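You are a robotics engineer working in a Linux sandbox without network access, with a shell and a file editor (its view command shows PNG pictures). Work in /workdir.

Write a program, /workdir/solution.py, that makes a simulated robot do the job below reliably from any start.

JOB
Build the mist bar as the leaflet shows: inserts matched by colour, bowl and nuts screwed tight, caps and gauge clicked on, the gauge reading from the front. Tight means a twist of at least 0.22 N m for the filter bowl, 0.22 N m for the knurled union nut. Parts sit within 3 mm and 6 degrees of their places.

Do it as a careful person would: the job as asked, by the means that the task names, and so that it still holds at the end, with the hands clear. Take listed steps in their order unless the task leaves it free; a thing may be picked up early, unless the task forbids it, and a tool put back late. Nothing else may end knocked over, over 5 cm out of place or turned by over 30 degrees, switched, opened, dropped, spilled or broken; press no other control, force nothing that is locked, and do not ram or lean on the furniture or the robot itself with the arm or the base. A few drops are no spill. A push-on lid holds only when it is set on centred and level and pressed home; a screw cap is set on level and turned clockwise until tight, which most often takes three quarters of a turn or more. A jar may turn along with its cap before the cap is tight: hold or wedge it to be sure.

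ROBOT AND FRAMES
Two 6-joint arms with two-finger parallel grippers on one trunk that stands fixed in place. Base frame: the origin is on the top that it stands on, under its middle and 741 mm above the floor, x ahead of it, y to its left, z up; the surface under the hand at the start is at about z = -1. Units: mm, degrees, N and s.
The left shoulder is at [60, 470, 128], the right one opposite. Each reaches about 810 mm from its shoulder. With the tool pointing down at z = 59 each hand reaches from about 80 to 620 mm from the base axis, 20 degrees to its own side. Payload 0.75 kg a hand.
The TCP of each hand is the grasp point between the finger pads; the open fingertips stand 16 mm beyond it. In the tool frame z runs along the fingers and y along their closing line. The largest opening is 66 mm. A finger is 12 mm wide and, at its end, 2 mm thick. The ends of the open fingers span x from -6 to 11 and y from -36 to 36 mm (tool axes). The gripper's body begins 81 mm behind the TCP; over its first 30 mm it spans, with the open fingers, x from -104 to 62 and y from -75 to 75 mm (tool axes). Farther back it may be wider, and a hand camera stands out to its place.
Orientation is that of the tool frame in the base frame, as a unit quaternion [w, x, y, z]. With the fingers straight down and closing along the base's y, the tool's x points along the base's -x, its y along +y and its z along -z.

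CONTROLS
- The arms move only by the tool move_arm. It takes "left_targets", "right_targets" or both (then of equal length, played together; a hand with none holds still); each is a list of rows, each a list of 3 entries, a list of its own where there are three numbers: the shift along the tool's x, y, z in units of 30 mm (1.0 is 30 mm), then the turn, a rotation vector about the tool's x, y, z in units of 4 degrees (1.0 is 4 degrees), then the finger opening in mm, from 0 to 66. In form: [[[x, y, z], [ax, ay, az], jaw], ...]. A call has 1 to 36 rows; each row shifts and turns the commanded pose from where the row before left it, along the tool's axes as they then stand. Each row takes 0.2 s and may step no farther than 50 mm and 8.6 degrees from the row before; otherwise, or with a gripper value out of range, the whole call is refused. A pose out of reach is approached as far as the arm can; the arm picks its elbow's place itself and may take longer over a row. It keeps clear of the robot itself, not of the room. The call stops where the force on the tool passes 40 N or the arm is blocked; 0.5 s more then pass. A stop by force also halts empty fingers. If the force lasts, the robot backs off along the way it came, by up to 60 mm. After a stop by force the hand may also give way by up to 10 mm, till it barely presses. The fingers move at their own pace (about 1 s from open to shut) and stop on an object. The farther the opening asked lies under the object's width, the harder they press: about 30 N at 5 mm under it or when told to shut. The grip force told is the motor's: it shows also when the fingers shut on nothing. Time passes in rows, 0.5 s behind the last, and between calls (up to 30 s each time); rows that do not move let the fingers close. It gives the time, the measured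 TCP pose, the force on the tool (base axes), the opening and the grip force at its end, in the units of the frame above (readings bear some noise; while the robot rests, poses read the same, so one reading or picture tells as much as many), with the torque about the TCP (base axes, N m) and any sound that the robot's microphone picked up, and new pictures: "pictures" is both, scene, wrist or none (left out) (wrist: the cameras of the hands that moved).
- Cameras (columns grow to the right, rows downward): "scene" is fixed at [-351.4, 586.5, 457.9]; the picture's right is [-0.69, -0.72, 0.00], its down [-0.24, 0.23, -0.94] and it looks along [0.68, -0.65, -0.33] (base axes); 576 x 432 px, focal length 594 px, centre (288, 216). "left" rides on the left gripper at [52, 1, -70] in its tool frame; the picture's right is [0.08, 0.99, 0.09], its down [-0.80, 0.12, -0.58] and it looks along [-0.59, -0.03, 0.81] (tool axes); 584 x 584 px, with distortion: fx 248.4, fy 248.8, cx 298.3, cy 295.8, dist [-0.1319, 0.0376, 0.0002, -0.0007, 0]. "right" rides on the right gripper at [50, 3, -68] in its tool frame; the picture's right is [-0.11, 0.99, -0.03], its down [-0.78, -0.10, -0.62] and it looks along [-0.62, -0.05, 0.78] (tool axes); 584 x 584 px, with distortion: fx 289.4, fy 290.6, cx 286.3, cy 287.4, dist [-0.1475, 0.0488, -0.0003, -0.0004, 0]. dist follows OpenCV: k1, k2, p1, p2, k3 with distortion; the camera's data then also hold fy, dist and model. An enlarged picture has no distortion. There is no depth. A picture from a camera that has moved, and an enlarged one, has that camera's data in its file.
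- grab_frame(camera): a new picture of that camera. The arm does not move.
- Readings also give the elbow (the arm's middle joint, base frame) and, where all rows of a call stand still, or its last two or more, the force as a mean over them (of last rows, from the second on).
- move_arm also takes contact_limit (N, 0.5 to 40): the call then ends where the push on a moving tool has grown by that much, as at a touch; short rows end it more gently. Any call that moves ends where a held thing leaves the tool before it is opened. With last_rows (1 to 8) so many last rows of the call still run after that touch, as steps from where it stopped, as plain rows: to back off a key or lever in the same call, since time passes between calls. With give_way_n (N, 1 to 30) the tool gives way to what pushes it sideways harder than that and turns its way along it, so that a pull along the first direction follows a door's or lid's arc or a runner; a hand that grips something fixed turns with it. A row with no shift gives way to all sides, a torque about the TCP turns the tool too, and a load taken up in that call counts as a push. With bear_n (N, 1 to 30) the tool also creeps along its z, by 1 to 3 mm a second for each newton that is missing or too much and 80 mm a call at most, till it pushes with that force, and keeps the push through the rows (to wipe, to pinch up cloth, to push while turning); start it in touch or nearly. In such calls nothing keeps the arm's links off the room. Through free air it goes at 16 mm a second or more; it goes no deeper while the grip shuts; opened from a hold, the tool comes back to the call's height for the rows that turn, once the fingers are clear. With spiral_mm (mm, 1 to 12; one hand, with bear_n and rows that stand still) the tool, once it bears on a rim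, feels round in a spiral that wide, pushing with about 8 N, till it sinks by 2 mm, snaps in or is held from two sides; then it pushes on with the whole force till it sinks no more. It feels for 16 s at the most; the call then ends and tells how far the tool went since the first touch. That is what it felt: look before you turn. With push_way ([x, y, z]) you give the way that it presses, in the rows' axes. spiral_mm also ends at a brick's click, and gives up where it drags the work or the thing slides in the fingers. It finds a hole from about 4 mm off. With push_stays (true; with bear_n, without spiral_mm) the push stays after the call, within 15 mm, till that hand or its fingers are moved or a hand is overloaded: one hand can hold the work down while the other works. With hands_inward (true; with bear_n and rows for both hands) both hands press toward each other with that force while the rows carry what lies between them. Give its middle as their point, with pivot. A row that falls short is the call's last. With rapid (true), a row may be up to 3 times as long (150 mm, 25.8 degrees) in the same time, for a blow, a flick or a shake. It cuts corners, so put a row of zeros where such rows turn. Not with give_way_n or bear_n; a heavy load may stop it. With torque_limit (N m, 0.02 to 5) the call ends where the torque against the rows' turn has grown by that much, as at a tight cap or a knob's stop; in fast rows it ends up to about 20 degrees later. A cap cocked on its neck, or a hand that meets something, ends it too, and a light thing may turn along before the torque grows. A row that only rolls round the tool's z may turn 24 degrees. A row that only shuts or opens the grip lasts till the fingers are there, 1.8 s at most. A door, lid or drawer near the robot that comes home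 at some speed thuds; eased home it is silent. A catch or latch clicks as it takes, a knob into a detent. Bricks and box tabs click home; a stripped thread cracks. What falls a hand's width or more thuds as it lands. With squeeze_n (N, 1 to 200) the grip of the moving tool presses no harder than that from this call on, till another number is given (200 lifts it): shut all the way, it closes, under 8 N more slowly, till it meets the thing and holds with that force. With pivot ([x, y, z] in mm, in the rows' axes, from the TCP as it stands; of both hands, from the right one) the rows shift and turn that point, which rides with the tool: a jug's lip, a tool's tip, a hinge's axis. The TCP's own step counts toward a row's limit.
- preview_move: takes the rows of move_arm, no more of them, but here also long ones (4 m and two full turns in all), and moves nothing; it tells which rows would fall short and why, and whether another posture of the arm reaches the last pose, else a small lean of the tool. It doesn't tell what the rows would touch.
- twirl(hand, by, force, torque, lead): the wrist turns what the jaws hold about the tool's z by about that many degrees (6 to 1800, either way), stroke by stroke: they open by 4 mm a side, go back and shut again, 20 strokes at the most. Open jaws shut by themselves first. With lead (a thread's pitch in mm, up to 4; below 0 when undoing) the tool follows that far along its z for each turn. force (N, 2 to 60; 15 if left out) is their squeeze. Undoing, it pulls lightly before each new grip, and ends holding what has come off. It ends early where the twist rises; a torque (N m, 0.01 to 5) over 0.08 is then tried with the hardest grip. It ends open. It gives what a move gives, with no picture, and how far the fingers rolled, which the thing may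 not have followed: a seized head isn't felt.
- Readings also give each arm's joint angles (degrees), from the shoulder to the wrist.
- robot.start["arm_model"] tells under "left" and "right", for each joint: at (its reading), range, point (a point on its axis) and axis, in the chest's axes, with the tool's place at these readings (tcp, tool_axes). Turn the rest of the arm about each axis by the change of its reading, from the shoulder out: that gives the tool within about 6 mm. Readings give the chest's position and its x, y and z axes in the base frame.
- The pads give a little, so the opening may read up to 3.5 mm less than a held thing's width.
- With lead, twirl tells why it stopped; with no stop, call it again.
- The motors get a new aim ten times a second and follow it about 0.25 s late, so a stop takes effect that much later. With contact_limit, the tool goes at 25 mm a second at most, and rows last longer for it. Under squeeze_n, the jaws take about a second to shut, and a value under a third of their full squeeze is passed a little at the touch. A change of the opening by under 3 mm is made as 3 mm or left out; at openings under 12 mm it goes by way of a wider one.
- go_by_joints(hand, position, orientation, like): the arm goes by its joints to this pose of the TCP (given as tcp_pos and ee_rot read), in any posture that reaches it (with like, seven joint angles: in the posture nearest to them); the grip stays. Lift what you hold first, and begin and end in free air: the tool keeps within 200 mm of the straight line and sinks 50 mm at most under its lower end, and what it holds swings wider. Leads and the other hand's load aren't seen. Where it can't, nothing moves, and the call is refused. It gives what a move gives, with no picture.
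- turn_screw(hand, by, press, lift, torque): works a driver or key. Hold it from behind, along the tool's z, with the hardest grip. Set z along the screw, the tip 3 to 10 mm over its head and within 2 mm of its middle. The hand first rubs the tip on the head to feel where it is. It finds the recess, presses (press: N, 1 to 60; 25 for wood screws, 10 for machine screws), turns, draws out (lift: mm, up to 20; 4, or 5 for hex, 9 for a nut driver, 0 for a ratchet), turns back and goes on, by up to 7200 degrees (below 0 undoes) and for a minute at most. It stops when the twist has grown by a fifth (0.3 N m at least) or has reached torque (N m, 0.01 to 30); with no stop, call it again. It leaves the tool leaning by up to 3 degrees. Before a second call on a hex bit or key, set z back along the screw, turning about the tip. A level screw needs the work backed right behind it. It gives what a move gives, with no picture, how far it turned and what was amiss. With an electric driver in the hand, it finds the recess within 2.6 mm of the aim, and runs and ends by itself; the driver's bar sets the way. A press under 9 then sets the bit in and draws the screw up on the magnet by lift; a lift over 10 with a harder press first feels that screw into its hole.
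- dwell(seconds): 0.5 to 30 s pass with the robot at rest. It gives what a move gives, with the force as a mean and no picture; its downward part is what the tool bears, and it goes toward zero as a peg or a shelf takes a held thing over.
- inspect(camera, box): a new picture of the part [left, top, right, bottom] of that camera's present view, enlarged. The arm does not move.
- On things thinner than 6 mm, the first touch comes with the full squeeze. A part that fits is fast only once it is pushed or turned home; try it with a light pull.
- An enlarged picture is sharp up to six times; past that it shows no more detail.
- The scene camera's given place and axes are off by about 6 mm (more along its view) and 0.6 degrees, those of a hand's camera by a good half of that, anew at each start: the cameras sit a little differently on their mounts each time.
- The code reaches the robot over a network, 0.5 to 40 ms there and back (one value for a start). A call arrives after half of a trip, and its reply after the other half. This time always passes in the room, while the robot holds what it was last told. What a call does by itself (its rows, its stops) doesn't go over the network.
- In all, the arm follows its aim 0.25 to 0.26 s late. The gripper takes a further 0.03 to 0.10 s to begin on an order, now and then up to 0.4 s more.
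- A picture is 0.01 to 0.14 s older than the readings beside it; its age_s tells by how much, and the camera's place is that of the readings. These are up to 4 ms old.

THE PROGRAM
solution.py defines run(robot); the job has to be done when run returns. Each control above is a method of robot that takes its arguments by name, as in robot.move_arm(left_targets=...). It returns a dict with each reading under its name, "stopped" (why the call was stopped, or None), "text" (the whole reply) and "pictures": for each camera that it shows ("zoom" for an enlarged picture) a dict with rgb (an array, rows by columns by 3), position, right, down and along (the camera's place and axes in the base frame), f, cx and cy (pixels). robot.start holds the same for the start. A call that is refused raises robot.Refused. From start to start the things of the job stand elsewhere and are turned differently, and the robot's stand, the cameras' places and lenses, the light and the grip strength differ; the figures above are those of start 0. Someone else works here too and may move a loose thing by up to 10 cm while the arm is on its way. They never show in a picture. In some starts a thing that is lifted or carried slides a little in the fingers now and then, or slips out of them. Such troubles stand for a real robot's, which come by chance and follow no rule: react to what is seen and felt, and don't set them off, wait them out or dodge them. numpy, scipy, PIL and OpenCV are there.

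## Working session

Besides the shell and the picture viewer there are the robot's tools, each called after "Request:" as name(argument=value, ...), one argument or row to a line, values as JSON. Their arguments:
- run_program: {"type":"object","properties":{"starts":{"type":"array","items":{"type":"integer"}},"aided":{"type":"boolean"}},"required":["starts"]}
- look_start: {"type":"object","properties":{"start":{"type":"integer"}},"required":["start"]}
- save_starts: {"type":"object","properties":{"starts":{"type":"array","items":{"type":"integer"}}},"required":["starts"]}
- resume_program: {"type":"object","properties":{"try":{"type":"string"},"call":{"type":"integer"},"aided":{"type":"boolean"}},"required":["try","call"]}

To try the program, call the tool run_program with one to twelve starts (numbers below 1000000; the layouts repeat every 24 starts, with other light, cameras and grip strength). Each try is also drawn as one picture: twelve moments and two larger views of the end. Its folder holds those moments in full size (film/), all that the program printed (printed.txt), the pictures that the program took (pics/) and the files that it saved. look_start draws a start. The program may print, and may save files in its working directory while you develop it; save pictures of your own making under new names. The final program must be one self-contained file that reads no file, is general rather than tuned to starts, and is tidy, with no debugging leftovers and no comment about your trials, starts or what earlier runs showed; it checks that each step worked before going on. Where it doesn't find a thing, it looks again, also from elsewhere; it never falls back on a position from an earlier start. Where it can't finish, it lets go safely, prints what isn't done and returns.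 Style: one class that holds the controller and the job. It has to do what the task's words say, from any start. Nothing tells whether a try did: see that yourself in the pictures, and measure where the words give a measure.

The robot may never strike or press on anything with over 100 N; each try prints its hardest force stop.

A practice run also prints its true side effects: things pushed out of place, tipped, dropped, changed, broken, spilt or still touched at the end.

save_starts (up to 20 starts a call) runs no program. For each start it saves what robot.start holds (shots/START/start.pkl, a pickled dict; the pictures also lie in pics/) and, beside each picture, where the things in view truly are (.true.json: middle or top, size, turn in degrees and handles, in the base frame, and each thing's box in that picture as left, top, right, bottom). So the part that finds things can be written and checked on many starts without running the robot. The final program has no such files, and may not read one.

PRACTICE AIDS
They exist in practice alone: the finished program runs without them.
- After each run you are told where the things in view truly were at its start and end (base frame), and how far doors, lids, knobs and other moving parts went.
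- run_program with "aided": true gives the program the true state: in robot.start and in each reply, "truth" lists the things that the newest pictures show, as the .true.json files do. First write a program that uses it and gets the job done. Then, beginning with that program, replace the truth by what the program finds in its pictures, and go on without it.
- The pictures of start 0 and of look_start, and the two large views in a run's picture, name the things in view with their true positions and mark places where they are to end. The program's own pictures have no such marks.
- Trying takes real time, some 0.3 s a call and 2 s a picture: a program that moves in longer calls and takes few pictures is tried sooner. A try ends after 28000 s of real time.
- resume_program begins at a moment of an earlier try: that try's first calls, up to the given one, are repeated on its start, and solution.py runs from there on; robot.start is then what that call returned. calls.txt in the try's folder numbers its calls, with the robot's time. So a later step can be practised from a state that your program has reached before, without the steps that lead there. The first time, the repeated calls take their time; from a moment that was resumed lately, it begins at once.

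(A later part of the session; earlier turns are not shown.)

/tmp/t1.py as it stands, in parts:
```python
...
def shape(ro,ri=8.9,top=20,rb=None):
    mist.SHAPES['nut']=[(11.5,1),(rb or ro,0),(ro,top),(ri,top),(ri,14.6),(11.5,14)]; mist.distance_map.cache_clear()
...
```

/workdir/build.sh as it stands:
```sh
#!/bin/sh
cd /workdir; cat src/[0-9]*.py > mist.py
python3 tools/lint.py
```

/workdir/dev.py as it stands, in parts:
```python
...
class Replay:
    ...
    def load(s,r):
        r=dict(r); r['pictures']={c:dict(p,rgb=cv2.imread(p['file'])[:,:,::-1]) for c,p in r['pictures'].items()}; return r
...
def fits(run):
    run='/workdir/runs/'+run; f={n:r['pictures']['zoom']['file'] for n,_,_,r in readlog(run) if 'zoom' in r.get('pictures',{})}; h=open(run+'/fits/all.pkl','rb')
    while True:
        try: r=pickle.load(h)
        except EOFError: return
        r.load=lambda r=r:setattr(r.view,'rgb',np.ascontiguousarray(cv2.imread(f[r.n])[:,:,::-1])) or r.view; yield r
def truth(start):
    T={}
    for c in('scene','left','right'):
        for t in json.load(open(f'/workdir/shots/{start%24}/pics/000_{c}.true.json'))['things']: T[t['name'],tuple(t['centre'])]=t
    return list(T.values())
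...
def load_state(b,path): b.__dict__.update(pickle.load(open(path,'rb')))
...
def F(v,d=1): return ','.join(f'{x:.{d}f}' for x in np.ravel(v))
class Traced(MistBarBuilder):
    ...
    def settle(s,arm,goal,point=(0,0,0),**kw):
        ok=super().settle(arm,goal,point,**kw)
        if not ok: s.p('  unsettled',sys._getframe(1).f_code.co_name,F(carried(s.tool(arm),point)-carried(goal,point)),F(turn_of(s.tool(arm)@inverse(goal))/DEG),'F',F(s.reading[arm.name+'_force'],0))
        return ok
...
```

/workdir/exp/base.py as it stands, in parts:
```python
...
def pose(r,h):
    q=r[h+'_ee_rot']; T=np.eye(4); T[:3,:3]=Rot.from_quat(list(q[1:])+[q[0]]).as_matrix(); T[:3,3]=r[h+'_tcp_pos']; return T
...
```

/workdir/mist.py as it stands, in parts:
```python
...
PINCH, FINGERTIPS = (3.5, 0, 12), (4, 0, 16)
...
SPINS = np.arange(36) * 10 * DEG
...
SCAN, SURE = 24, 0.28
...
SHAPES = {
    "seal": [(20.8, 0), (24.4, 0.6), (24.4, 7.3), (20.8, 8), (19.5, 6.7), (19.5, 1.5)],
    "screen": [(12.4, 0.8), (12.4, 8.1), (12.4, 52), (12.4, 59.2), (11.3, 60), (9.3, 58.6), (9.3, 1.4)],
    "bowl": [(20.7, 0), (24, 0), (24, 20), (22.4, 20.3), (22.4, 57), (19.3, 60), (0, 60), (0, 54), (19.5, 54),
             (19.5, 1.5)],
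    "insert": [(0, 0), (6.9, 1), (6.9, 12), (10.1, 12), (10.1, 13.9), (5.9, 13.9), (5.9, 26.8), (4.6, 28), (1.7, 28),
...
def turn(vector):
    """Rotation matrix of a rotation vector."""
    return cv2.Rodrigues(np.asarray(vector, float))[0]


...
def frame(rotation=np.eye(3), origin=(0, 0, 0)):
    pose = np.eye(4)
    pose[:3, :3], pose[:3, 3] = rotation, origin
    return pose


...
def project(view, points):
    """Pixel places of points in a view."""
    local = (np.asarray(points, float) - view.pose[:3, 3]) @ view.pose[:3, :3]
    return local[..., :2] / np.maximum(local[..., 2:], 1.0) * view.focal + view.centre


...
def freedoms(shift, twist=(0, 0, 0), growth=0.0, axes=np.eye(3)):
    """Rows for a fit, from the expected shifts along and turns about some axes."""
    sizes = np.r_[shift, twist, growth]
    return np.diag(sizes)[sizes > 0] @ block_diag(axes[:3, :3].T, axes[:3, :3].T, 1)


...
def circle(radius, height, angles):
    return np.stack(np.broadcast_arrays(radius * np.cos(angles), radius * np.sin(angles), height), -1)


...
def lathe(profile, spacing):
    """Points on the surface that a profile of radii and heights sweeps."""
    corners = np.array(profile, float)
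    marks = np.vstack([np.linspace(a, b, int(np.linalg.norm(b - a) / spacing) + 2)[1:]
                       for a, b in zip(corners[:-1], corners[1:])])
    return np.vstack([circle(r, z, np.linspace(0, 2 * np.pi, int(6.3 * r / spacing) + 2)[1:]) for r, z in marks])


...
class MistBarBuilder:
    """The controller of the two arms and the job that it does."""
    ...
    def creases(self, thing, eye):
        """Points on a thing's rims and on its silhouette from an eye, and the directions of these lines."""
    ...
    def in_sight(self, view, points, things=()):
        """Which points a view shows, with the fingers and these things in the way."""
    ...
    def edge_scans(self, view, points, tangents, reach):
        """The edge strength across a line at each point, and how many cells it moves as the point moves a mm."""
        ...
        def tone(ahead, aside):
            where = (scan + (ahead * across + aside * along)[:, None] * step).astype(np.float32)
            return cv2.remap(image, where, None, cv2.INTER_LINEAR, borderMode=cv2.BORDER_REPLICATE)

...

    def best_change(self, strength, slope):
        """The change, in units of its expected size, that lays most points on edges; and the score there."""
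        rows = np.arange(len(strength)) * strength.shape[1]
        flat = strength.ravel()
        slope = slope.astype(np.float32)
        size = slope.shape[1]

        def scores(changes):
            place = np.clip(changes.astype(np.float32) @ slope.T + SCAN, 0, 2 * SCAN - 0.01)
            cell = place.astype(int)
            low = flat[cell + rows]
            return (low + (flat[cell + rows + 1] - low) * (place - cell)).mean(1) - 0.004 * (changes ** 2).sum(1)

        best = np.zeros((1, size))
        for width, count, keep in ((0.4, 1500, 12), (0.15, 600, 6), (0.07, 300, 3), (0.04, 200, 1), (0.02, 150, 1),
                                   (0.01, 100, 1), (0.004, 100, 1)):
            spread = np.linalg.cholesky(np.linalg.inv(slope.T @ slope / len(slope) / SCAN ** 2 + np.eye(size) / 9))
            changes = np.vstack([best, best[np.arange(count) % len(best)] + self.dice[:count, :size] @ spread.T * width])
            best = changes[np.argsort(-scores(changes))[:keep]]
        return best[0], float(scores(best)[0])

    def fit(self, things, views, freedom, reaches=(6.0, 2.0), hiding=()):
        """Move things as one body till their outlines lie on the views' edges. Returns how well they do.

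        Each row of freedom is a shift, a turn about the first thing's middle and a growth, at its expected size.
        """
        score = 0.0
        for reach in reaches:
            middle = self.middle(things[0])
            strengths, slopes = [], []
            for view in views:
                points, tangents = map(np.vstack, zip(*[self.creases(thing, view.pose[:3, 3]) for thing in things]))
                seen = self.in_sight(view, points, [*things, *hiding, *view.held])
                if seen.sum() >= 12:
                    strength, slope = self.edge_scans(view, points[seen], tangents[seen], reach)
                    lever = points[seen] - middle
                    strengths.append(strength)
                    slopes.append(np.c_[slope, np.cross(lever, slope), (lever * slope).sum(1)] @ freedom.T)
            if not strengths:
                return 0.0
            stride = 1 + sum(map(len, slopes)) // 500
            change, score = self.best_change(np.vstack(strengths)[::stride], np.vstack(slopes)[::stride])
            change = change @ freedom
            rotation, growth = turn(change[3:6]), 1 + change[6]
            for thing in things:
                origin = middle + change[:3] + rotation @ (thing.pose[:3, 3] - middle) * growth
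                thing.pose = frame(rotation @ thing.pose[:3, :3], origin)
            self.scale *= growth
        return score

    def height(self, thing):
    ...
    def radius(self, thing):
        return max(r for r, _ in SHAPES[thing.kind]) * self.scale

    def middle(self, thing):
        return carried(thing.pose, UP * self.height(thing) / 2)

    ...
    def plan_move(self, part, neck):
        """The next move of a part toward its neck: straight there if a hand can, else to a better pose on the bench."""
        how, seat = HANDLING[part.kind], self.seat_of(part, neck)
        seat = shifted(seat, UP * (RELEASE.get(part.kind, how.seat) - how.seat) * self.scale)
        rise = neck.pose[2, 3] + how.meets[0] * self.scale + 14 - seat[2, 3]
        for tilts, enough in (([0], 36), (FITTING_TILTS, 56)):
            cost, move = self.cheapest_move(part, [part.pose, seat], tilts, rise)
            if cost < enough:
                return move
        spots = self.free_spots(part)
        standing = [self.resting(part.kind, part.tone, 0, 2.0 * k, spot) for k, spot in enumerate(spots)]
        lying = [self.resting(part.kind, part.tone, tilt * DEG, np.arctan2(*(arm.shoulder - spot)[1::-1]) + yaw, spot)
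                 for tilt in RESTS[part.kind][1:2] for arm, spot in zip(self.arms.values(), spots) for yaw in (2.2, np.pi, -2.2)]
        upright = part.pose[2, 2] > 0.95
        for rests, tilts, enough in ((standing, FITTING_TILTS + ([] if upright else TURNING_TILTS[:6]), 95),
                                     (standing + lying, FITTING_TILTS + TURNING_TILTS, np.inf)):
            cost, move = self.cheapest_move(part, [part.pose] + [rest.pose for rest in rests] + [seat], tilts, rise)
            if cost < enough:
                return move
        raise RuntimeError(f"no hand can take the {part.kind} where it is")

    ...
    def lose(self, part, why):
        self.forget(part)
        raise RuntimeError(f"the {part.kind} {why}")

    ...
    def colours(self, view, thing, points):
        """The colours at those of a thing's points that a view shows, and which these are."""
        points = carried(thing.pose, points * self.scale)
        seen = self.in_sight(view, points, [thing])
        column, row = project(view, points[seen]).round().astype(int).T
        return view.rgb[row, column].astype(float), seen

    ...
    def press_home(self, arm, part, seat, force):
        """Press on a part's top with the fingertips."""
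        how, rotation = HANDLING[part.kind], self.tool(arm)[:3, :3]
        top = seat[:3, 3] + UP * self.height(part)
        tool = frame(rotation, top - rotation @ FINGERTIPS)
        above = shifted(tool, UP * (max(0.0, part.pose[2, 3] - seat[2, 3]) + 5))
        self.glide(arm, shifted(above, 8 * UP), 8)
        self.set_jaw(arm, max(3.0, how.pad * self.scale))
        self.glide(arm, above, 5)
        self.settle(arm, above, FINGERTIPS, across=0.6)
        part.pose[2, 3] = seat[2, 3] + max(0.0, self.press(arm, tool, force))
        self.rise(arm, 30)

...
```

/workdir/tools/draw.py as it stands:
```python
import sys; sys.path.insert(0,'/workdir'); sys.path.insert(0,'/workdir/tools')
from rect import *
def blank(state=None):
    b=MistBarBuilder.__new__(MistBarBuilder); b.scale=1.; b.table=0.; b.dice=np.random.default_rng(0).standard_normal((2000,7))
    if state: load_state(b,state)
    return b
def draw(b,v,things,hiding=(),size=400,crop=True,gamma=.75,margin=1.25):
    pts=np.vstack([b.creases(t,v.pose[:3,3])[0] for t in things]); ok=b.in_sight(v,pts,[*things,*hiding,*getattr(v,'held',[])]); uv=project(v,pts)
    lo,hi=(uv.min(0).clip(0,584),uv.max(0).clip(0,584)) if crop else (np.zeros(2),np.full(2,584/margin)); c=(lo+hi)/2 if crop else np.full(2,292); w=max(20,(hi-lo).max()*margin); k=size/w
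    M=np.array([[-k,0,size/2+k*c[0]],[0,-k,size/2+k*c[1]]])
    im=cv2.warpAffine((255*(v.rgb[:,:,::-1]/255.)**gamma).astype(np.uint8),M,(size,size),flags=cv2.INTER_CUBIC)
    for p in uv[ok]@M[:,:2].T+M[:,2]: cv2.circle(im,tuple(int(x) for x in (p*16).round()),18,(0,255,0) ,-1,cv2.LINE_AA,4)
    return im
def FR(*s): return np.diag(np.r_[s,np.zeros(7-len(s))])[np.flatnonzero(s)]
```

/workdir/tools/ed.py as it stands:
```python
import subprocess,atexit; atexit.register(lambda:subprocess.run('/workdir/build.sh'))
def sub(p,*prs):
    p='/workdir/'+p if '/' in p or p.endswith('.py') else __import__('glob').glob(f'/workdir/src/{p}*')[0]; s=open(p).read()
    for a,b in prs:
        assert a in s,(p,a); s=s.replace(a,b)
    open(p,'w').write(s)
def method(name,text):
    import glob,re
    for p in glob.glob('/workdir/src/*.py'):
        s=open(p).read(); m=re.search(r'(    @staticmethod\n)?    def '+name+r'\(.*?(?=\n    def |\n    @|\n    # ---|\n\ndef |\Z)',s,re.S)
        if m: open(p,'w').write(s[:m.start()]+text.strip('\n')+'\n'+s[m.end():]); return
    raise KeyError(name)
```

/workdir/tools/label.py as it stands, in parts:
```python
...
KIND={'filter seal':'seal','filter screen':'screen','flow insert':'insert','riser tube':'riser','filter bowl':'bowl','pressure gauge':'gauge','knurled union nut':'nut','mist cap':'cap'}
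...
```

```bash
cd /workdir && cat > tools/t_tone.py <<'E'
import sys; sys.path.insert(0,'/workdir')
from dev import *
for name in sys.argv[2:]:
    b=MistBarBuilder.__new__(MistBarBuilder); load_state(b,'/workdir/runs/'+name+'/end.pkl'); seen=set(); out=[]
    for r in fits(name):
        t=r.things[0]
        if r.who in('locate','confirm') and r.n not in seen and t.kind in sys.argv[1].split(','):
            seen.add(r.n); v=r.load()
            c,_=b.colours(v,t,lathe(SHAPES[t.kind]+SHAPES[t.kind][:1],1.5))
            ring=project(v,b.middle(t)*(1,1,0)+circle(b.radius(t)+10,t.pose[2,3] if t.pose[2,2]>.9 else b.middle(t)[2],SPINS)).round().astype(int).clip(0,np.array(v.rgb.shape[1::-1])-1)
            if len(c): out.append(f'{r.n} {r.who[0]} {t.kind} {t.tone[0] if t.tone else ""} {r.score:.2f} [{F(np.median(c,0),0)}] bg[{F(np.median(v.rgb[ring[:,1],ring[:,0]],0),0)}]')
    print(name); print('  '+'\n  '.join(out))
E
python3 tools/t_tone.py cap 042_start32 043_start25 043_start26 043_start27 044_start28 043_start29 043_start38; grep -h -E "stock|confirm" runs/043_start*/out.txt | cut -c1-200
```

```text
042_start32
  786 l cap y 0.63 [205,137,7] bg[218,159,72]
  836 l cap y 0.62 [226,152,11] bg[254,197,94]
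  877 l cap y 0.64 [224,153,10] bg[238,180,84]
043_start25
  67 c cap y 0.59 [254,238,71] bg[244,227,127]
  69 c cap y 0.64 [243,220,62] bg[231,216,116]
  71 c cap y 0.51 [253,251,153] bg[68,64,54]
  996 l cap y 0.63 [254,239,67] bg[248,227,118]
  1045 l cap y 0.12 [238,213,121] bg[90,81,67]
  1054 c cap y 0.20 [239,220,119] bg[244,242,154]
  1056 c cap y 0.57 [255,251,74] bg[254,239,130]
  1058 l cap y 0.01 [255,255,134] bg[255,255,140]
  1067 l cap y 0.59 [254,225,40] bg[228,202,96]
  1125 l cap y 0.56 [255,243,52] bg[252,230,121]
043_start26
  63 c cap y 0.68 [255,195,46] bg[254,219,102]
  65 c cap y 0.65 [252,187,43] bg[253,202,86]
  68 c cap y 0.47 [231,214,125] bg[104,76,59]
043_start27
  63 c cap y 0.57 [223,212,65] bg[223,226,138]
  65 c cap y 0.57 [255,249,89] bg[255,255,159]
  67 c cap y 0.53 [240,226,71] bg[240,244,142]
  882 l cap y 0.56 [244,210,33] bg[246,228,112]
  924 l cap y 0.60 [250,214,39] bg[252,238,119]
  957 l cap y 0.59 [254,219,44] bg[255,250,132]
044_start28
  844 l cap y 0.60 [175,122,25] bg[190,158,96]
  932 l cap y 0.62 [181,128,27] bg[190,154,90]
  966 l cap y 0.61 [186,127,27] bg[200,162,96]
043_start29
  63 c cap y 0.55 [242,210,82] bg[250,228,154]
  65 c cap y 0.57 [248,219,88] bg[255,232,155]
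  67 c cap y 0.55 [251,218,84] bg[255,238,160]
043_start38
  914 l cap y 0.62 [235,169,14] bg[254,216,114]
  973 l cap y 0.61 [254,198,11] bg[255,226,113]
  1021 l cap y 0.60 [249,177,10] bg[254,216,109]
64   confirm seal 0.71 d 0.1,-0.1,0.8 r 0.0,0.0 at 491.3,-416.6,13.1 #2 [0.71,0.71,0.71 0.71]
67   confirm cap 0.59 d -0.8,0.1,2.2 r 0.0,0.0 at 378.2,375.2,1.8 #0 [0.59,0.15,0.12 0.59]
69   confirm cap 0.64 d -0.6,-0.1,2.8 r 0.0,0.0 at 354.4,242.4,1.8 #9 [0.64,0.13,0.11 0.64]
71   confirm cap 0.51 d -8.3,0.2,0.1 r -56.4,9.4 at 445.1,390.4,10.8 #7 [0.16,0.06,0.18 0.51]
71 stock 16 missing [] ['bowl 405,-401,28 t93', 'cap 444,379,11 t91']
196 stock 1 missing [] ['bowl 389,-359,29 t93']
1054   confirm cap 0.20 d 0.0,0.0,0.0 r 0.0,0.0 at 424.4,234.9,-6.1 #13 [0.16,0.20,0.21 0.23] NO
1056   confirm cap 0.57 d -2.1,0.6,-3.5 r 26.4,50.8 at 380.5,291.6,2.0 #12 [0.56,0.16,0.13 0.57]
1056 stock 1 missing [] ['cap 380,292,13 t0']
1065 stock 1 missing [] ['cap 326,355,15 t0']
63   confirm cap 0.68 d -0.1,0.2,1.1 r 0.0,0.0 at 212.8,-366.3,0.5 #3 [0.67,0.10,0.67 0.68]
65   confirm cap 0.65 d -0.3,0.1,2.1 r 0.0,0.0 at 216.9,-282.2,0.0 #3 [0.64,0.64,0.64 0.65]
68   confirm cap 0.47 d -7.3,-2.6,-0.7 r 7.7,2.1 at 74.6,332.7,-0.7 #7 [0.16,0.24,0.12 0.47]
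68 stock 16 missing [] ['bowl 198,343,24 t90', 'cap 85,332,-1 t90']
63   confirm cap 0.57 d -0.1,0.2,1.6 r 0.0,0.0 at 395.1,-392.4,-0.1 #3 [0.56,0.56,0.56 0.57]
65   confirm cap 0.57 d 0.0,-0.1,1.6 r 0.0,0.0 at 351.3,-273.8,0.1 #11 [0.56,0.21,0.17 0.57]
67   confirm cap 0.53 d -5.5,-1.1,-1.3 r 0.0,0.0 at 379.8,-336.7,0.1 #1 [0.11,0.53,0.52 0.13]
67 stock 16 missing [] ['bowl 309,268,24 t93', 'riser 249,-145,1 t92']
88 stock 1 missing [] ['seal 207,288,15 t0']
184 stock 1 missing ['bowl'] []
192   confirm bowl 0.55 d -7.3,5.4,11.0 r -4.7,0.3 at 616.1,482.8,10.9 #6 [0.17,0.20,0.18 0.55]
192 stock 1 missing [] ['bowl 618,452,9 t93']
63   confirm cap 0.67 d -0.5,-0.3,0.2 r 0.0,0.0 at 256.0,-228.8,7.2 #13 [0.66,0.13,0.22 0.67]
65   confirm cap 0.65 d -0.3,-0.2,-0.7 r 0.0,0.0 at 255.6,-301.3,8.1 #0 [0.65,0.15,0.16 0.65]
65 stock 16 missing [] []
63   confirm cap 0.55 d -0.3,-0.1,2.5 r 0.0,0.0 at 257.6,-374.9,-0.2 #10 [0.55,0.16,0.09 0.55]
65   confirm cap 0.57 d -0.2,-0.2,2.8 r 0.0,0.0 at 261.0,-245.9,-0.1 #1 [0.57,0.57,0.57 0.57]
67   confirm cap 0.55 d -0.4,-0.2,2.5 r 0.0,0.0 at 264.8,-300.2,0.1 #13 [0.54,0.12,0.08 0.55]
67 stock 16 missing [] ['bowl 344,428,27 t93']
170 stock 1 missing ['bowl'] []
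176 stock 1 missing ['bowl'] []
182 stock 1 missing ['bowl'] []
188 stock 1 missing ['bowl'] []
194 stock 1 missing ['bowl'] []
200 stock 1 missing ['bowl'] []
206 stock 1 missing ['bowl'] []
213 stock 1 missing ['bowl'] []
219 stock 1 missing ['bowl'] []
225 stock 1 missing ['bowl'] []
231 stock 1 missing ['bowl'] []
238 stock 1 missing ['bowl'] []
244 stock 1 missing ['bowl'] []
252 stock 1 missing ['bowl'] []
258 stock 1 missing ['bowl'] []
264 stock 1 missing ['bowl'] []
270 stock 1 missing ['bowl'] []
276 stock 1 missing ['bowl'] []
282 stock 1 missing ['bowl'] []
288 stock 1 missing ['bowl'] []
294 stock 1 missing ['bowl'] []
300 stock 1 missing ['bowl'] []
307 stock 1 missing ['bowl'] []
313 stock 1 missing ['bowl'] []
319 stock 1 missing ['bowl'] []
325 stock 1 missing ['bowl'] []
332 stock 1 missing ['bowl'] []
338 stock 1 missing ['bowl'] []
346 stock 1 missing ['bowl'] []
352 stock 1 missing ['bowl'] []
61 stock 16 missing [] ['bowl 342,419,27 t81']
303 stock 1 missing [] ['insert 189,-167,24 t0']
360 stock 1 missing [] ['insert 137,-233,23 t0']
```

```bash
cd /workdir && python3 - <<'E'
import cv2,numpy as np
fs=['043_start25/fits/71_0','043_start26/fits/68_0','043_start25/fits/1056_0','043_start25/fits/1058_0','043_start27/fits/67_0','043_start29/fits/63_0','043_start27/fits/192_0','043_start25/fits/189_0']
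im=[cv2.resize(cv2.imread(f'runs/{f}.jpg'),(300,300)) for f in fs]
cv2.imwrite('viz/m.png',np.vstack([np.hstack(im[:4]),np.hstack(im[4:])]))
E
cat tools/t_stock.py
```

```text
"""replay a run's survey up to take_stock, cache it, then list the guesses against truth"""
import sys; sys.path.insert(0,'/workdir/tools')
from label import *
class Loose(Replay):
    """replay that follows the log picture by picture"""
    def __getattr__(s,name):
        def f(**kw):
            if name=='inspect':
                s.n+=1
                while s.L[s.n][1]!='inspect': s.n+=1
                return s.load(s.L[s.n][3])
            k=s.n+1
            while s.L[k][1]!='inspect': k+=1
            while 'clock' not in s.L[k][3]: k-=1
            return dict(s.L[k][3],pictures={},stopped=None)
        return f
def surveyed(run):
    f=f'/workdir/runs/{run}/survey.pkl'
    if not os.path.exists(f):
        b=MistBarBuilder(Loose('/workdir/runs/'+run)); b.take_stock=lambda v:setattr(b,'V',v); b.survey(); b.survey_views=[]
        for v in b.V: v.tones={}; v.codes=None
        save_state(b,f)
    return blank(f)
if __name__=='__main__':
  for run in sys.argv[1:]:
    b=surveyed(run); n=int(run.split('start')[1]); T=[t for t in truth(n) if t['name'] in KIND]; G=[]; f=b.fit; t0=time.time()
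    def spy(th,*a): th[0].at=b.middle(th[0]); th[0].score=f(th,*a); G.append(th[0]); return th[0].score
    good=lambda g:any(KIND[t['name']]==g.kind and np.linalg.norm((b.middle(g)-t['centre'])*(1,1,.3))<14 and abs(abs(g.pose[2,2])-abs(np.cos(t['tilt']*DEG)))<.4 for t in T)
    C=[]; b.fit=spy; b.confirm=lambda g,R:C.append(g) or [setattr(g,'pose',r.pose) for r in R if good(r)]!=[]; b.take_stock(b.V)
    def s(g): return f'{g.score:.2f}/{g.likeness:.2f}'.replace('0.','.')
    print(run,f'{time.time()-t0:.0f}s looks',len(C),' '.join(p.kind[:3]+('-MISSING' if p.pose is None else s(g)+('' if good(p) else '-WRONG')) for p in b.parts for g in [next((g for g in G if g.pose is p.pose),None)] if g is None or g.worth<.65 or g.worth==1 or not good(p)))
    print('    false:',' '.join(f"{g.kind}{np.arccos(g.pose[2,2].clip(-1,1))/DEG:.0f}:{s(g)}@{next((l.kind for l in b.placed() if b.overlap(l,g)),F(b.middle(g),0))}" for g in sorted(G,key=lambda g:-g.worth) if not good(g) and g.worth>.45)[:160],flush=True)
    if os.environ.get('V'): print('   ',[f'{s(g)} {F(g.at,0)}>{F(b.middle(g),0)}' for g in G if g.kind=='cap' and g.pose[2,2]>.9][:8],[F(t['centre'],0) for t in T if KIND[t['name']]=='cap'],b.table)
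```

View /workdir/viz/m.png

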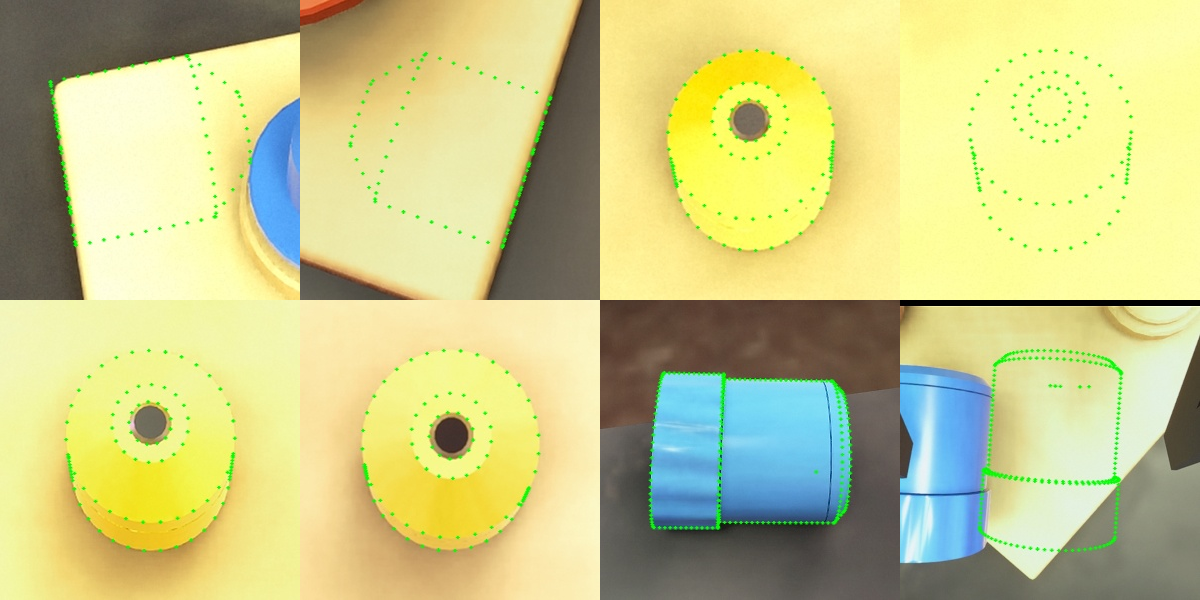

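```bash
cd /workdir && cat > /tmp/e.py <<'E'
import sys; sys.path.insert(0,'/workdir/tools')
from ed import *
method('best_change','''
    def best_change(self, strength, slope):
        """The change, in units of its expected size, that lays most points on edges; and each point's score there."""
        def scores(changes):
            place = np.clip(changes.astype(np.float32) @ slope.T + SCAN, 0, 2 * SCAN - 0.01)
            cell = place.astype(int)
            low, high = flat[cell + rows], flat[cell + rows + 1]
            return low + (high - low) * (place - cell) - 0.004 * (changes ** 2).sum(1, keepdims=True)

        flat, rows = strength.ravel(), np.arange(len(strength)) * strength.shape[1]
        slope, size = slope.astype(np.float32), slope.shape[1]
        spread = np.linalg.cholesky(np.linalg.inv(slope.T @ slope / len(slope) / SCAN ** 2 + np.eye(size) / 9))
        best = np.zeros((1, size))
        for width, count, keep in ((0.4, 1500, 12), (0.15, 600, 6), (0.07, 300, 3), (0.04, 200, 1), (0.02, 150, 1),
                                   (0.01, 100, 1), (0.004, 100, 1)):
            throws = best[np.arange(count) % len(best)] + self.dice[:count, :size] @ spread.T * width
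            changes = np.vstack([best, throws])
            best = changes[np.argsort(-scores(changes).mean(1))[:keep]]
        return best[0], scores(best)[0]
''')
method('fit','''
    def fit(self, things, views, freedom, reaches=(6.0, 2.0), hiding=()):
        """Move things as one body till their outlines lie on the views' edges. Returns how well they do all round.

        Each row of freedom is a shift, a turn about the first thing's middle and a growth, at its expected size.
        """
        for reach in reaches:
            middle, scans = self.middle(things[0]), []
            for view in views:
                points, tangents = map(np.vstack, zip(*[self.creases(thing, view.pose[:3, 3]) for thing in things]))
                seen = self.in_sight(view, points, [*things, *hiding, *view.held])
                if seen.sum() >= 12:
                    scans.append((points[seen] - middle, *self.edge_scans(view, points[seen], tangents[seen], reach)))
            if not scans:
                return 0.0
            stride = 1 + sum(len(scan[0]) for scan in scans) // 500
            lever, strength, slope = (np.vstack(column)[::stride] for column in zip(*scans))
            slope = np.c_[slope, np.cross(lever, slope), (lever * slope).sum(1)]
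            change, scores = self.best_change(strength, slope @ freedom.T)
            change = change @ freedom
            rotation, growth = turn(change[3:6]), 1 + change[6]
            for thing in things:
                origin = middle + change[:3] + rotation @ (thing.pose[:3, 3] - middle) * growth
                thing.pose = frame(rotation @ thing.pose[:3, :3], origin)
            self.scale *= growth
        halves = np.argsort(lever @ circle(1, 0, SPINS[::3]).T, 0)[:len(lever) // 2]
        self.halfscore = float(scores[halves].mean(0).min())
        return float(scores.mean())
''')
E
python3 /tmp/e.py; cat > tools/t_half.py <<'E'
import sys; sys.path.insert(0,'/workdir')
from dev import *
from collections import defaultdict
D=defaultdict(list)
for name in sys.argv[1:]:
    b=MistBarBuilder.__new__(MistBarBuilder); load_state(b,'/workdir/runs/'+name+'/end.pkl'); seen=set()
    for r in fits(name):
        t=r.things[0]
        if r.who!='score' and (r.n,r.who) not in seen and r.score>.2:
            seen.add((r.n,r.who)); v=r.load()
            s=b.fit(r.things,[v],freedoms((.2,.2,.2)),(1.2,),r.hiding)
            D[r.who,t.kind].append((b.halfscore/max(s,1e-3),s,name[-2:],r.n))
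for k in sorted(D):
    L=sorted(D[k]); print(k,len(L),f'med {L[len(L)//2][0]:.2f}',' '.join(f'{a:.2f}({s:.2f} {n}:{c})' for a,s,n,c in L[:3]))
E
python3 tools/t_half.py 043_start25 043_start26 043_start27 044_start28 043_start29 043_start38
```

```text
long 952
long 953
long 1190
long 1244
long 1734
('confirm', 'bowl') 1 med 0.86 0.86(0.56 27:192)
('confirm', 'cap') 13 med 0.82 0.07(0.45 26:68) 0.38(0.51 25:71) 0.78(0.57 27:65)
('confirm', 'seal') 1 med 0.94 0.94(0.71 25:64)
('fitted', 'bowl') 8 med 0.87 0.84(0.51 25:333) 0.84(0.57 27:306) 0.84(0.52 25:253)
('fitted', 'cap') 23 med 0.94 0.89(0.68 27:999) 0.89(0.67 25:1180) 0.91(0.73 27:922)
('fitted', 'gauge') 5 med 0.87 0.78(0.45 28:1046) 0.86(0.63 25:1216) 0.87(0.62 25:1233)
('fitted', 'insert') 12 med 0.90 0.80(0.56 25:406) 0.81(0.54 38:346) 0.83(0.53 38:288)
('fitted', 'nut') 30 med 0.82 0.48(0.33 38:594) 0.68(0.36 25:723) 0.71(0.39 27:823)
('fitted', 'riser') 12 med 0.94 0.71(0.56 25:477) 0.80(0.53 25:551) 0.84(0.51 25:512)
('fitted', 'screen') 5 med 0.92 0.90(0.49 38:145) 0.91(0.50 27:175) 0.92(0.50 29:161)
('fitted', 'seal') 10 med 0.92 0.87(0.62 26:120) 0.87(0.59 25:127) 0.90(0.66 38:86)
('locate', 'bowl') 7 med 0.94 0.83(0.54 25:220) 0.89(0.57 26:162) 0.91(0.63 27:194)
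('locate', 'cap') 12 med 0.89 0.76(0.63 25:996) 0.82(0.60 38:973) 0.84(0.57 27:882)
('locate', 'gauge') 8 med 0.85 0.72(0.62 28:1012) 0.78(0.61 28:1014) 0.80(0.64 27:1004)
('locate', 'insert') 14 med 0.89 0.81(0.51 25:371) 0.85(0.53 38:362) 0.85(0.54 38:348)
('locate', 'nut') 15 med 0.78 0.71(0.38 25:981) 0.73(0.49 25:827) 0.74(0.47 26:584)
('locate', 'riser') 13 med 0.93 0.79(0.53 25:479) 0.87(0.60 26:438) 0.87(0.55 25:514)
('locate', 'screen') 6 med 0.90 0.77(0.36 27:134) 0.89(0.41 38:110) 0.89(0.47 25:129)
('locate', 'seal') 6 med 0.96 0.93(0.69 26:70) 0.96(0.70 27:70) 0.96(0.70 25:74)
('measure_grip', 'bowl') 16 med 0.88 0.76(0.55 25:234) 0.78(0.60 38:156) 0.81(0.58 38:153)
('measure_grip', 'cap') 37 med 0.89 0.78(0.61 38:985) 0.81(0.62 25:1002) 0.83(0.58 38:1033)
('measure_grip', 'gauge') 12 med 0.88 0.84(0.68 25:1197) 0.86(0.58 27:1014) 0.87(0.63 27:1010)
('measure_grip', 'insert') 38 med 0.86 0.76(0.53 25:381) 0.76(0.48 38:327) 0.79(0.56 25:378)
('measure_grip', 'nut') 43 med 0.88 0.60(0.48 25:844) 0.64(0.47 25:839) 0.76(0.52 27:640)
('measure_grip', 'riser') 38 med 0.90 0.71(0.47 25:458) 0.75(0.48 25:528) 0.82(0.49 25:520)
('measure_grip', 'screen') 17 med 0.93 0.81(0.50 25:138) 0.84(0.36 25:159) 0.85(0.43 38:117)
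('measure_grip', 'seal') 15 med 0.94 0.91(0.66 38:70) 0.92(0.65 27:99) 0.93(0.59 38:73)
('measure_neck', 'filter') 15 med 0.81 0.76(0.42 25:228) 0.78(0.49 25:158) 0.78(0.38 27:228)
('measure_neck', 'port') 54 med 0.88 0.59(0.41 28:852) 0.62(0.43 28:975) 0.63(0.45 25:1136)
('measure_neck', 'socket') 5 med 0.90 0.88(0.53 28:1026) 0.89(0.53 28:1024) 0.90(0.54 38:1075)
('sight_neck', 'insert') 12 med 0.91 0.84(0.57 27:418) 0.86(0.50 25:490) 0.88(0.56 25:454)
('sight_neck', 'riser') 26 med 0.93 0.71(0.45 25:694) 0.80(0.67 25:1004) 0.85(0.56 38:508)
('sight_neck', 'screen') 4 med 0.89 0.63(0.65 38:155) 0.72(0.65 26:171) 0.89(0.52 25:228)
```

```bash
cd /workdir && cat > /tmp/e.py <<'E'
import sys; sys.path.insert(0,'/workdir/tools')
from ed import *
sub('50',('''        self.halfscore = float(scores[halves].mean(0).min())
        return float(scores.mean())
''','''        return float(min(scores.mean(), 1.6 * scores[halves].mean(0).min()))
'''))
sub('70',('''raise RuntimeError(f"no hand can take the {part.kind} where it is")''','''self.lose(part, "can't be taken where it was seen")'''))
sub('80',('''        tool = frame(rotation, top - rotation @ FINGERTIPS)
''','''        lowest = FINGERTIPS - np.array([np.clip(40 * rotation[2, 0], -3.5, 3.5), 0, 0])
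        tool = frame(rotation, top - rotation @ lowest)
'''),("self.settle(arm, above, FINGERTIPS, across=0.6)","self.settle(arm, above, lowest, across=0.6)"))
E
python3 /tmp/e.py; ls runs/043_start29/film; cut -c1-200 runs/043_start29/out.txt | head -50; python3 - <<'E'
import sys; sys.path.insert(0,'/workdir')
from dev import *
for n in range(24):
    t=[t for t in truth(n) if t['name']=='filter bowl']; print(n,[(x['centre'],x.get('tilt')) for x in t][:1],end='; ')
E
```

```text
long 951
long 952
long 1189
long 1243
long 1734
00_0s.png
01_29s.png
02_56s.png
03_84s.png
04_114s.png
05_151s.png
06_189s.png
07_234s.png
08_300s.png
09_372s.png
10_466s.png
11_578s.png
63   confirm cap 0.55 d -0.3,-0.1,2.5 r 0.0,0.0 at 257.6,-374.9,-0.2 #10 [0.55,0.16,0.09 0.55]
65   confirm cap 0.57 d -0.2,-0.2,2.8 r 0.0,0.0 at 261.0,-245.9,-0.1 #1 [0.57,0.57,0.57 0.57]
67   confirm cap 0.55 d -0.4,-0.2,2.5 r 0.0,0.0 at 264.8,-300.2,0.1 #13 [0.54,0.12,0.08 0.55]
67 stock 16 missing [] ['bowl 344,428,27 t93']
67 survey scale 1.076 table -8.2 necks 261.5,180.1,-6.9 262.9,-91.7,-6.9 ['blue', 'red', 'green'] 120s
67 STEP seal 0 120s
67   plan left 0  0s
70   locate seal 0.71 d -1.1,-0.6,-0.0 r 0.0,0.0 at 302.5,358.9,12.1 
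74   shut -0.8 16.8
76   grip seal 0.67 d -1.6,0.1,-0.4 r -0.1,-0.2 at 302.7,358.0,56.1 #0 [0.67,0.67,0.67]
78   neck filter 0.49 d -1.3,-0.8,0.6 r 0.0,0.0 at 261.6,178.5,-7.4 
80   neck filter 0.49 d -0.1,-0.2,-0.2 r 0.0,0.0 at 261.5,178.4,-7.2 
81   grip seal 0.61 d 0.0,0.0,0.1 r 0.0,0.2 at 278.5,160.0,96.2 #0 [0.61,0.61,0.61]
84   grip seal 0.63 d 0.0,0.0,0.0 r 0.0,0.0 at 261.4,177.6,70.7 #0 [0.63,0.63,0.63]
91   press 5.3/-3 3.5/4 1.6/3 1.0/7 -0.8/6 -0.9/-1 xy 0.3,0.4
95   fitted seal 0.67 d -0.1,-0.1,-1.4 r 2.3,0.0 at 261.6,178.4,64.8 #0 [0.67,0.68]
118   press 24.8/-1 21.9/4 20.7/6 19.2/6 19.2/6 17.2/8 16.5/10 12.4/9 8.2/10 6.3/9 4.2/11 2.0/10 0.6/13 0.6/12 0.5/23 0.6/24 0.6/27 0.6/33 0.5/-2 xy -0.9,1.1
121   fitted seal 0.61 d -0.2,-0.1,1.4 r -2.6,-0.5 at 261.8,178.3,44.8 #0 [0.61,0.61]
121 STEP screen 0 171s
121   plan left 0  0s
123   locate screen 0.40 d -0.1,0.1,-2.6 r 0.0,0.0 at 154.0,4.5,-6.7 
129   shut -0.7 16.2
131   grip screen 0.43 d -0.3,-0.4,0.2 r -0.1,0.0 at 153.9,4.7,35.3 #0 [0.43,0.43,0.42]
133   neck filter 0.56 d 0.5,0.3,-0.1 r 0.0,0.0 at 261.4,179.0,-7.1 
134   grip screen 0.41 d 0.1,-0.1,-0.1 r 0.2,0.0 at 280.7,149.3,96.7 #0 [0.41,0.41,0.41]
137   grip screen 0.48 d -0.0,0.1,0.0 r -0.2,-0.0 at 261.6,179.2,78.3 #0 [0.48,0.48,0.48]
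157   press 31.6/4 28.9/5 26.8/5 24.6/5 22.5/5 19.5/6 17.2/5 13.1/2 11.2/6 8.6/5 6.7/7 4.3/6 2.2/6 0.7/7 0.6/6 -1.0/9 -1.0/9 -1.1/13 -2.6/15 -4.7/15 -5.0/3 xy -0.4,0.4
161   fitted screen 0.50 d 0.6,0.1,0.8 r 0.1,0.8 at 260.8,179.9,45.9 #0 [0.50,0.49]
161 STEP bowl 0 207s
161   plan left 60 536,384,-8 9s
163   locate bowl 0.01 d -0.1,2.2,-0.7 r 1.9,-1.1 at 312.0,429.3,28.4 
163   locate bowl 0.02 d 2.7,2.1,1.6 r 1.1,-1.0 at 372.9,430.5,29.0 
163 SETBACK RuntimeError("the bowl isn't where it was seen")
164 recovered ['seal', 'screen']
164 STEP bowl 0 228s
170 stock 1 missing ['bowl'] []
176 stock 1 missing ['bowl'] []
182 stock 1 missing ['bowl'] []
188 stock 1 missing ['bowl'] []
194 stock 1 missing ['bowl'] []
200 stock 1 missing ['bowl'] []
206 stock 1 missing ['bowl'] []
213 stock 1 missing ['bowl'] []
219 stock 1 missing ['bowl'] []
225 stock 1 missing ['bowl'] []
231 stock 1 missing ['bowl'] []
238 stock 1 missing ['bowl'] []
244 stock 1 missing ['bowl'] []
252 stock 1 missing ['bowl'] []
258 stock 1 missing ['bowl'] []
0 [([295.0, 355.0, 33.0], 93)]; 1 [([402.0, -404.0, 30.0], 93)]; 2 [([195.0, 344.0, 24.0], 90)]; 3 [([307.0, 264.0, 26.0], 93)]; 4 [([386.0, 396.0, 40.0], 0)]; 5 [([336.0, 428.0, 27.0], 93)]; 6 [([288.0, 466.0, 20.0], 78)]; 7 [([317.0, 418.0, 32.0], 93)]; 8 [([440.0, 415.0, 22.0], 93)]; 9 [([240.0, 301.0, 30.0], 93)]; 10 [([388.0, 557.0, 21.0], 93)]; 11 [([43.0, -248.0, 35.0], 0)]; 12 [([76.0, -271.0, 25.0], 93)]; 13 [([384.0, 463.0, 16.0], 93)]; 14 [([336.0, 421.0, 28.0], 81)]; 15 [([308.0, 324.0, 40.0], 0)]; 16 [([289.0, 386.0, 31.0], 0)]; 17 [([290.0, 358.0, 29.0], 93)]; 18 [([477.0, 246.0, 42.0], 0)]; 19 [([290.0, 510.0, 23.0], 93)]; 20 [([503.0, 456.0, 22.0], 93)]; 21 [([358.0, 389.0, 37.0], 0)]; 22 [([190.0, -290.0, 32.0], 0)]; 23 [([290.0, 263.0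, 27.0], 93)]; 
```

View /workdir/runs/043_start29/film.png

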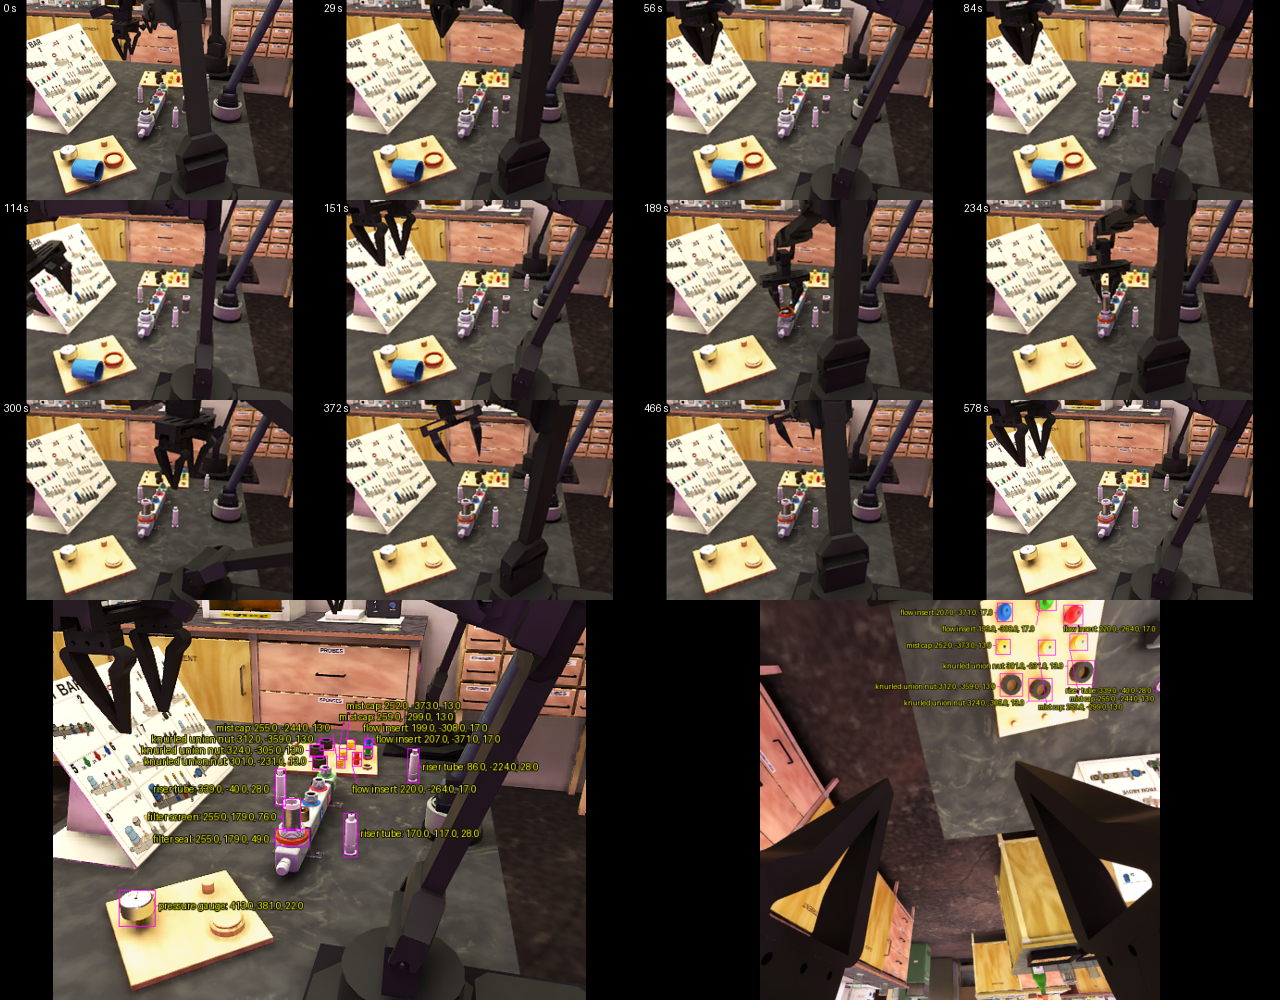

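```bash
cd /workdir && python3 - <<'E'
import sys; sys.path.insert(0,'/workdir/tools')
from label import *
for n in range(24):
    t=[t for t in truth(n) if t['name'] not in KIND and 'board' not in t['name'] and np.hypot(*t['centre'][:2])<1100 and t['centre'][2]>-60]
    print(n,'; '.join(f"{x['name']} {F(x['centre'],0)} [{F(x.get('size',[]),0)}]" for x in t)[:330])
E
grep -n "truly" -c runs/043_start29/* 2>/dev/null | head -3
```

```text
0 
1 
2 
3 
4 
5 
6 
7 
8 
9 
10 
11 
12 
13 
14 
15 
16 
17 leaflet 564,-5,117 [394,181,249]
18 
19 
20 
21 
22 
23 thumb nut 239,678,104 [29,29,16]
runs/043_start29/calls.txt:0
runs/043_start29/end.pkl:0
runs/043_start29/film:0
```

```bash
cd /workdir && python3 - <<'E'
import cv2,numpy as np
im=[cv2.resize(cv2.imread(f'shots/{n}/pics/000_scene.png'),(320,240)) for n in range(24)]
cv2.imwrite('viz/m.png',np.vstack([np.hstack(im[k:k+6]) for k in range(0,24,6)]))
E
```

```text
(no output)
```

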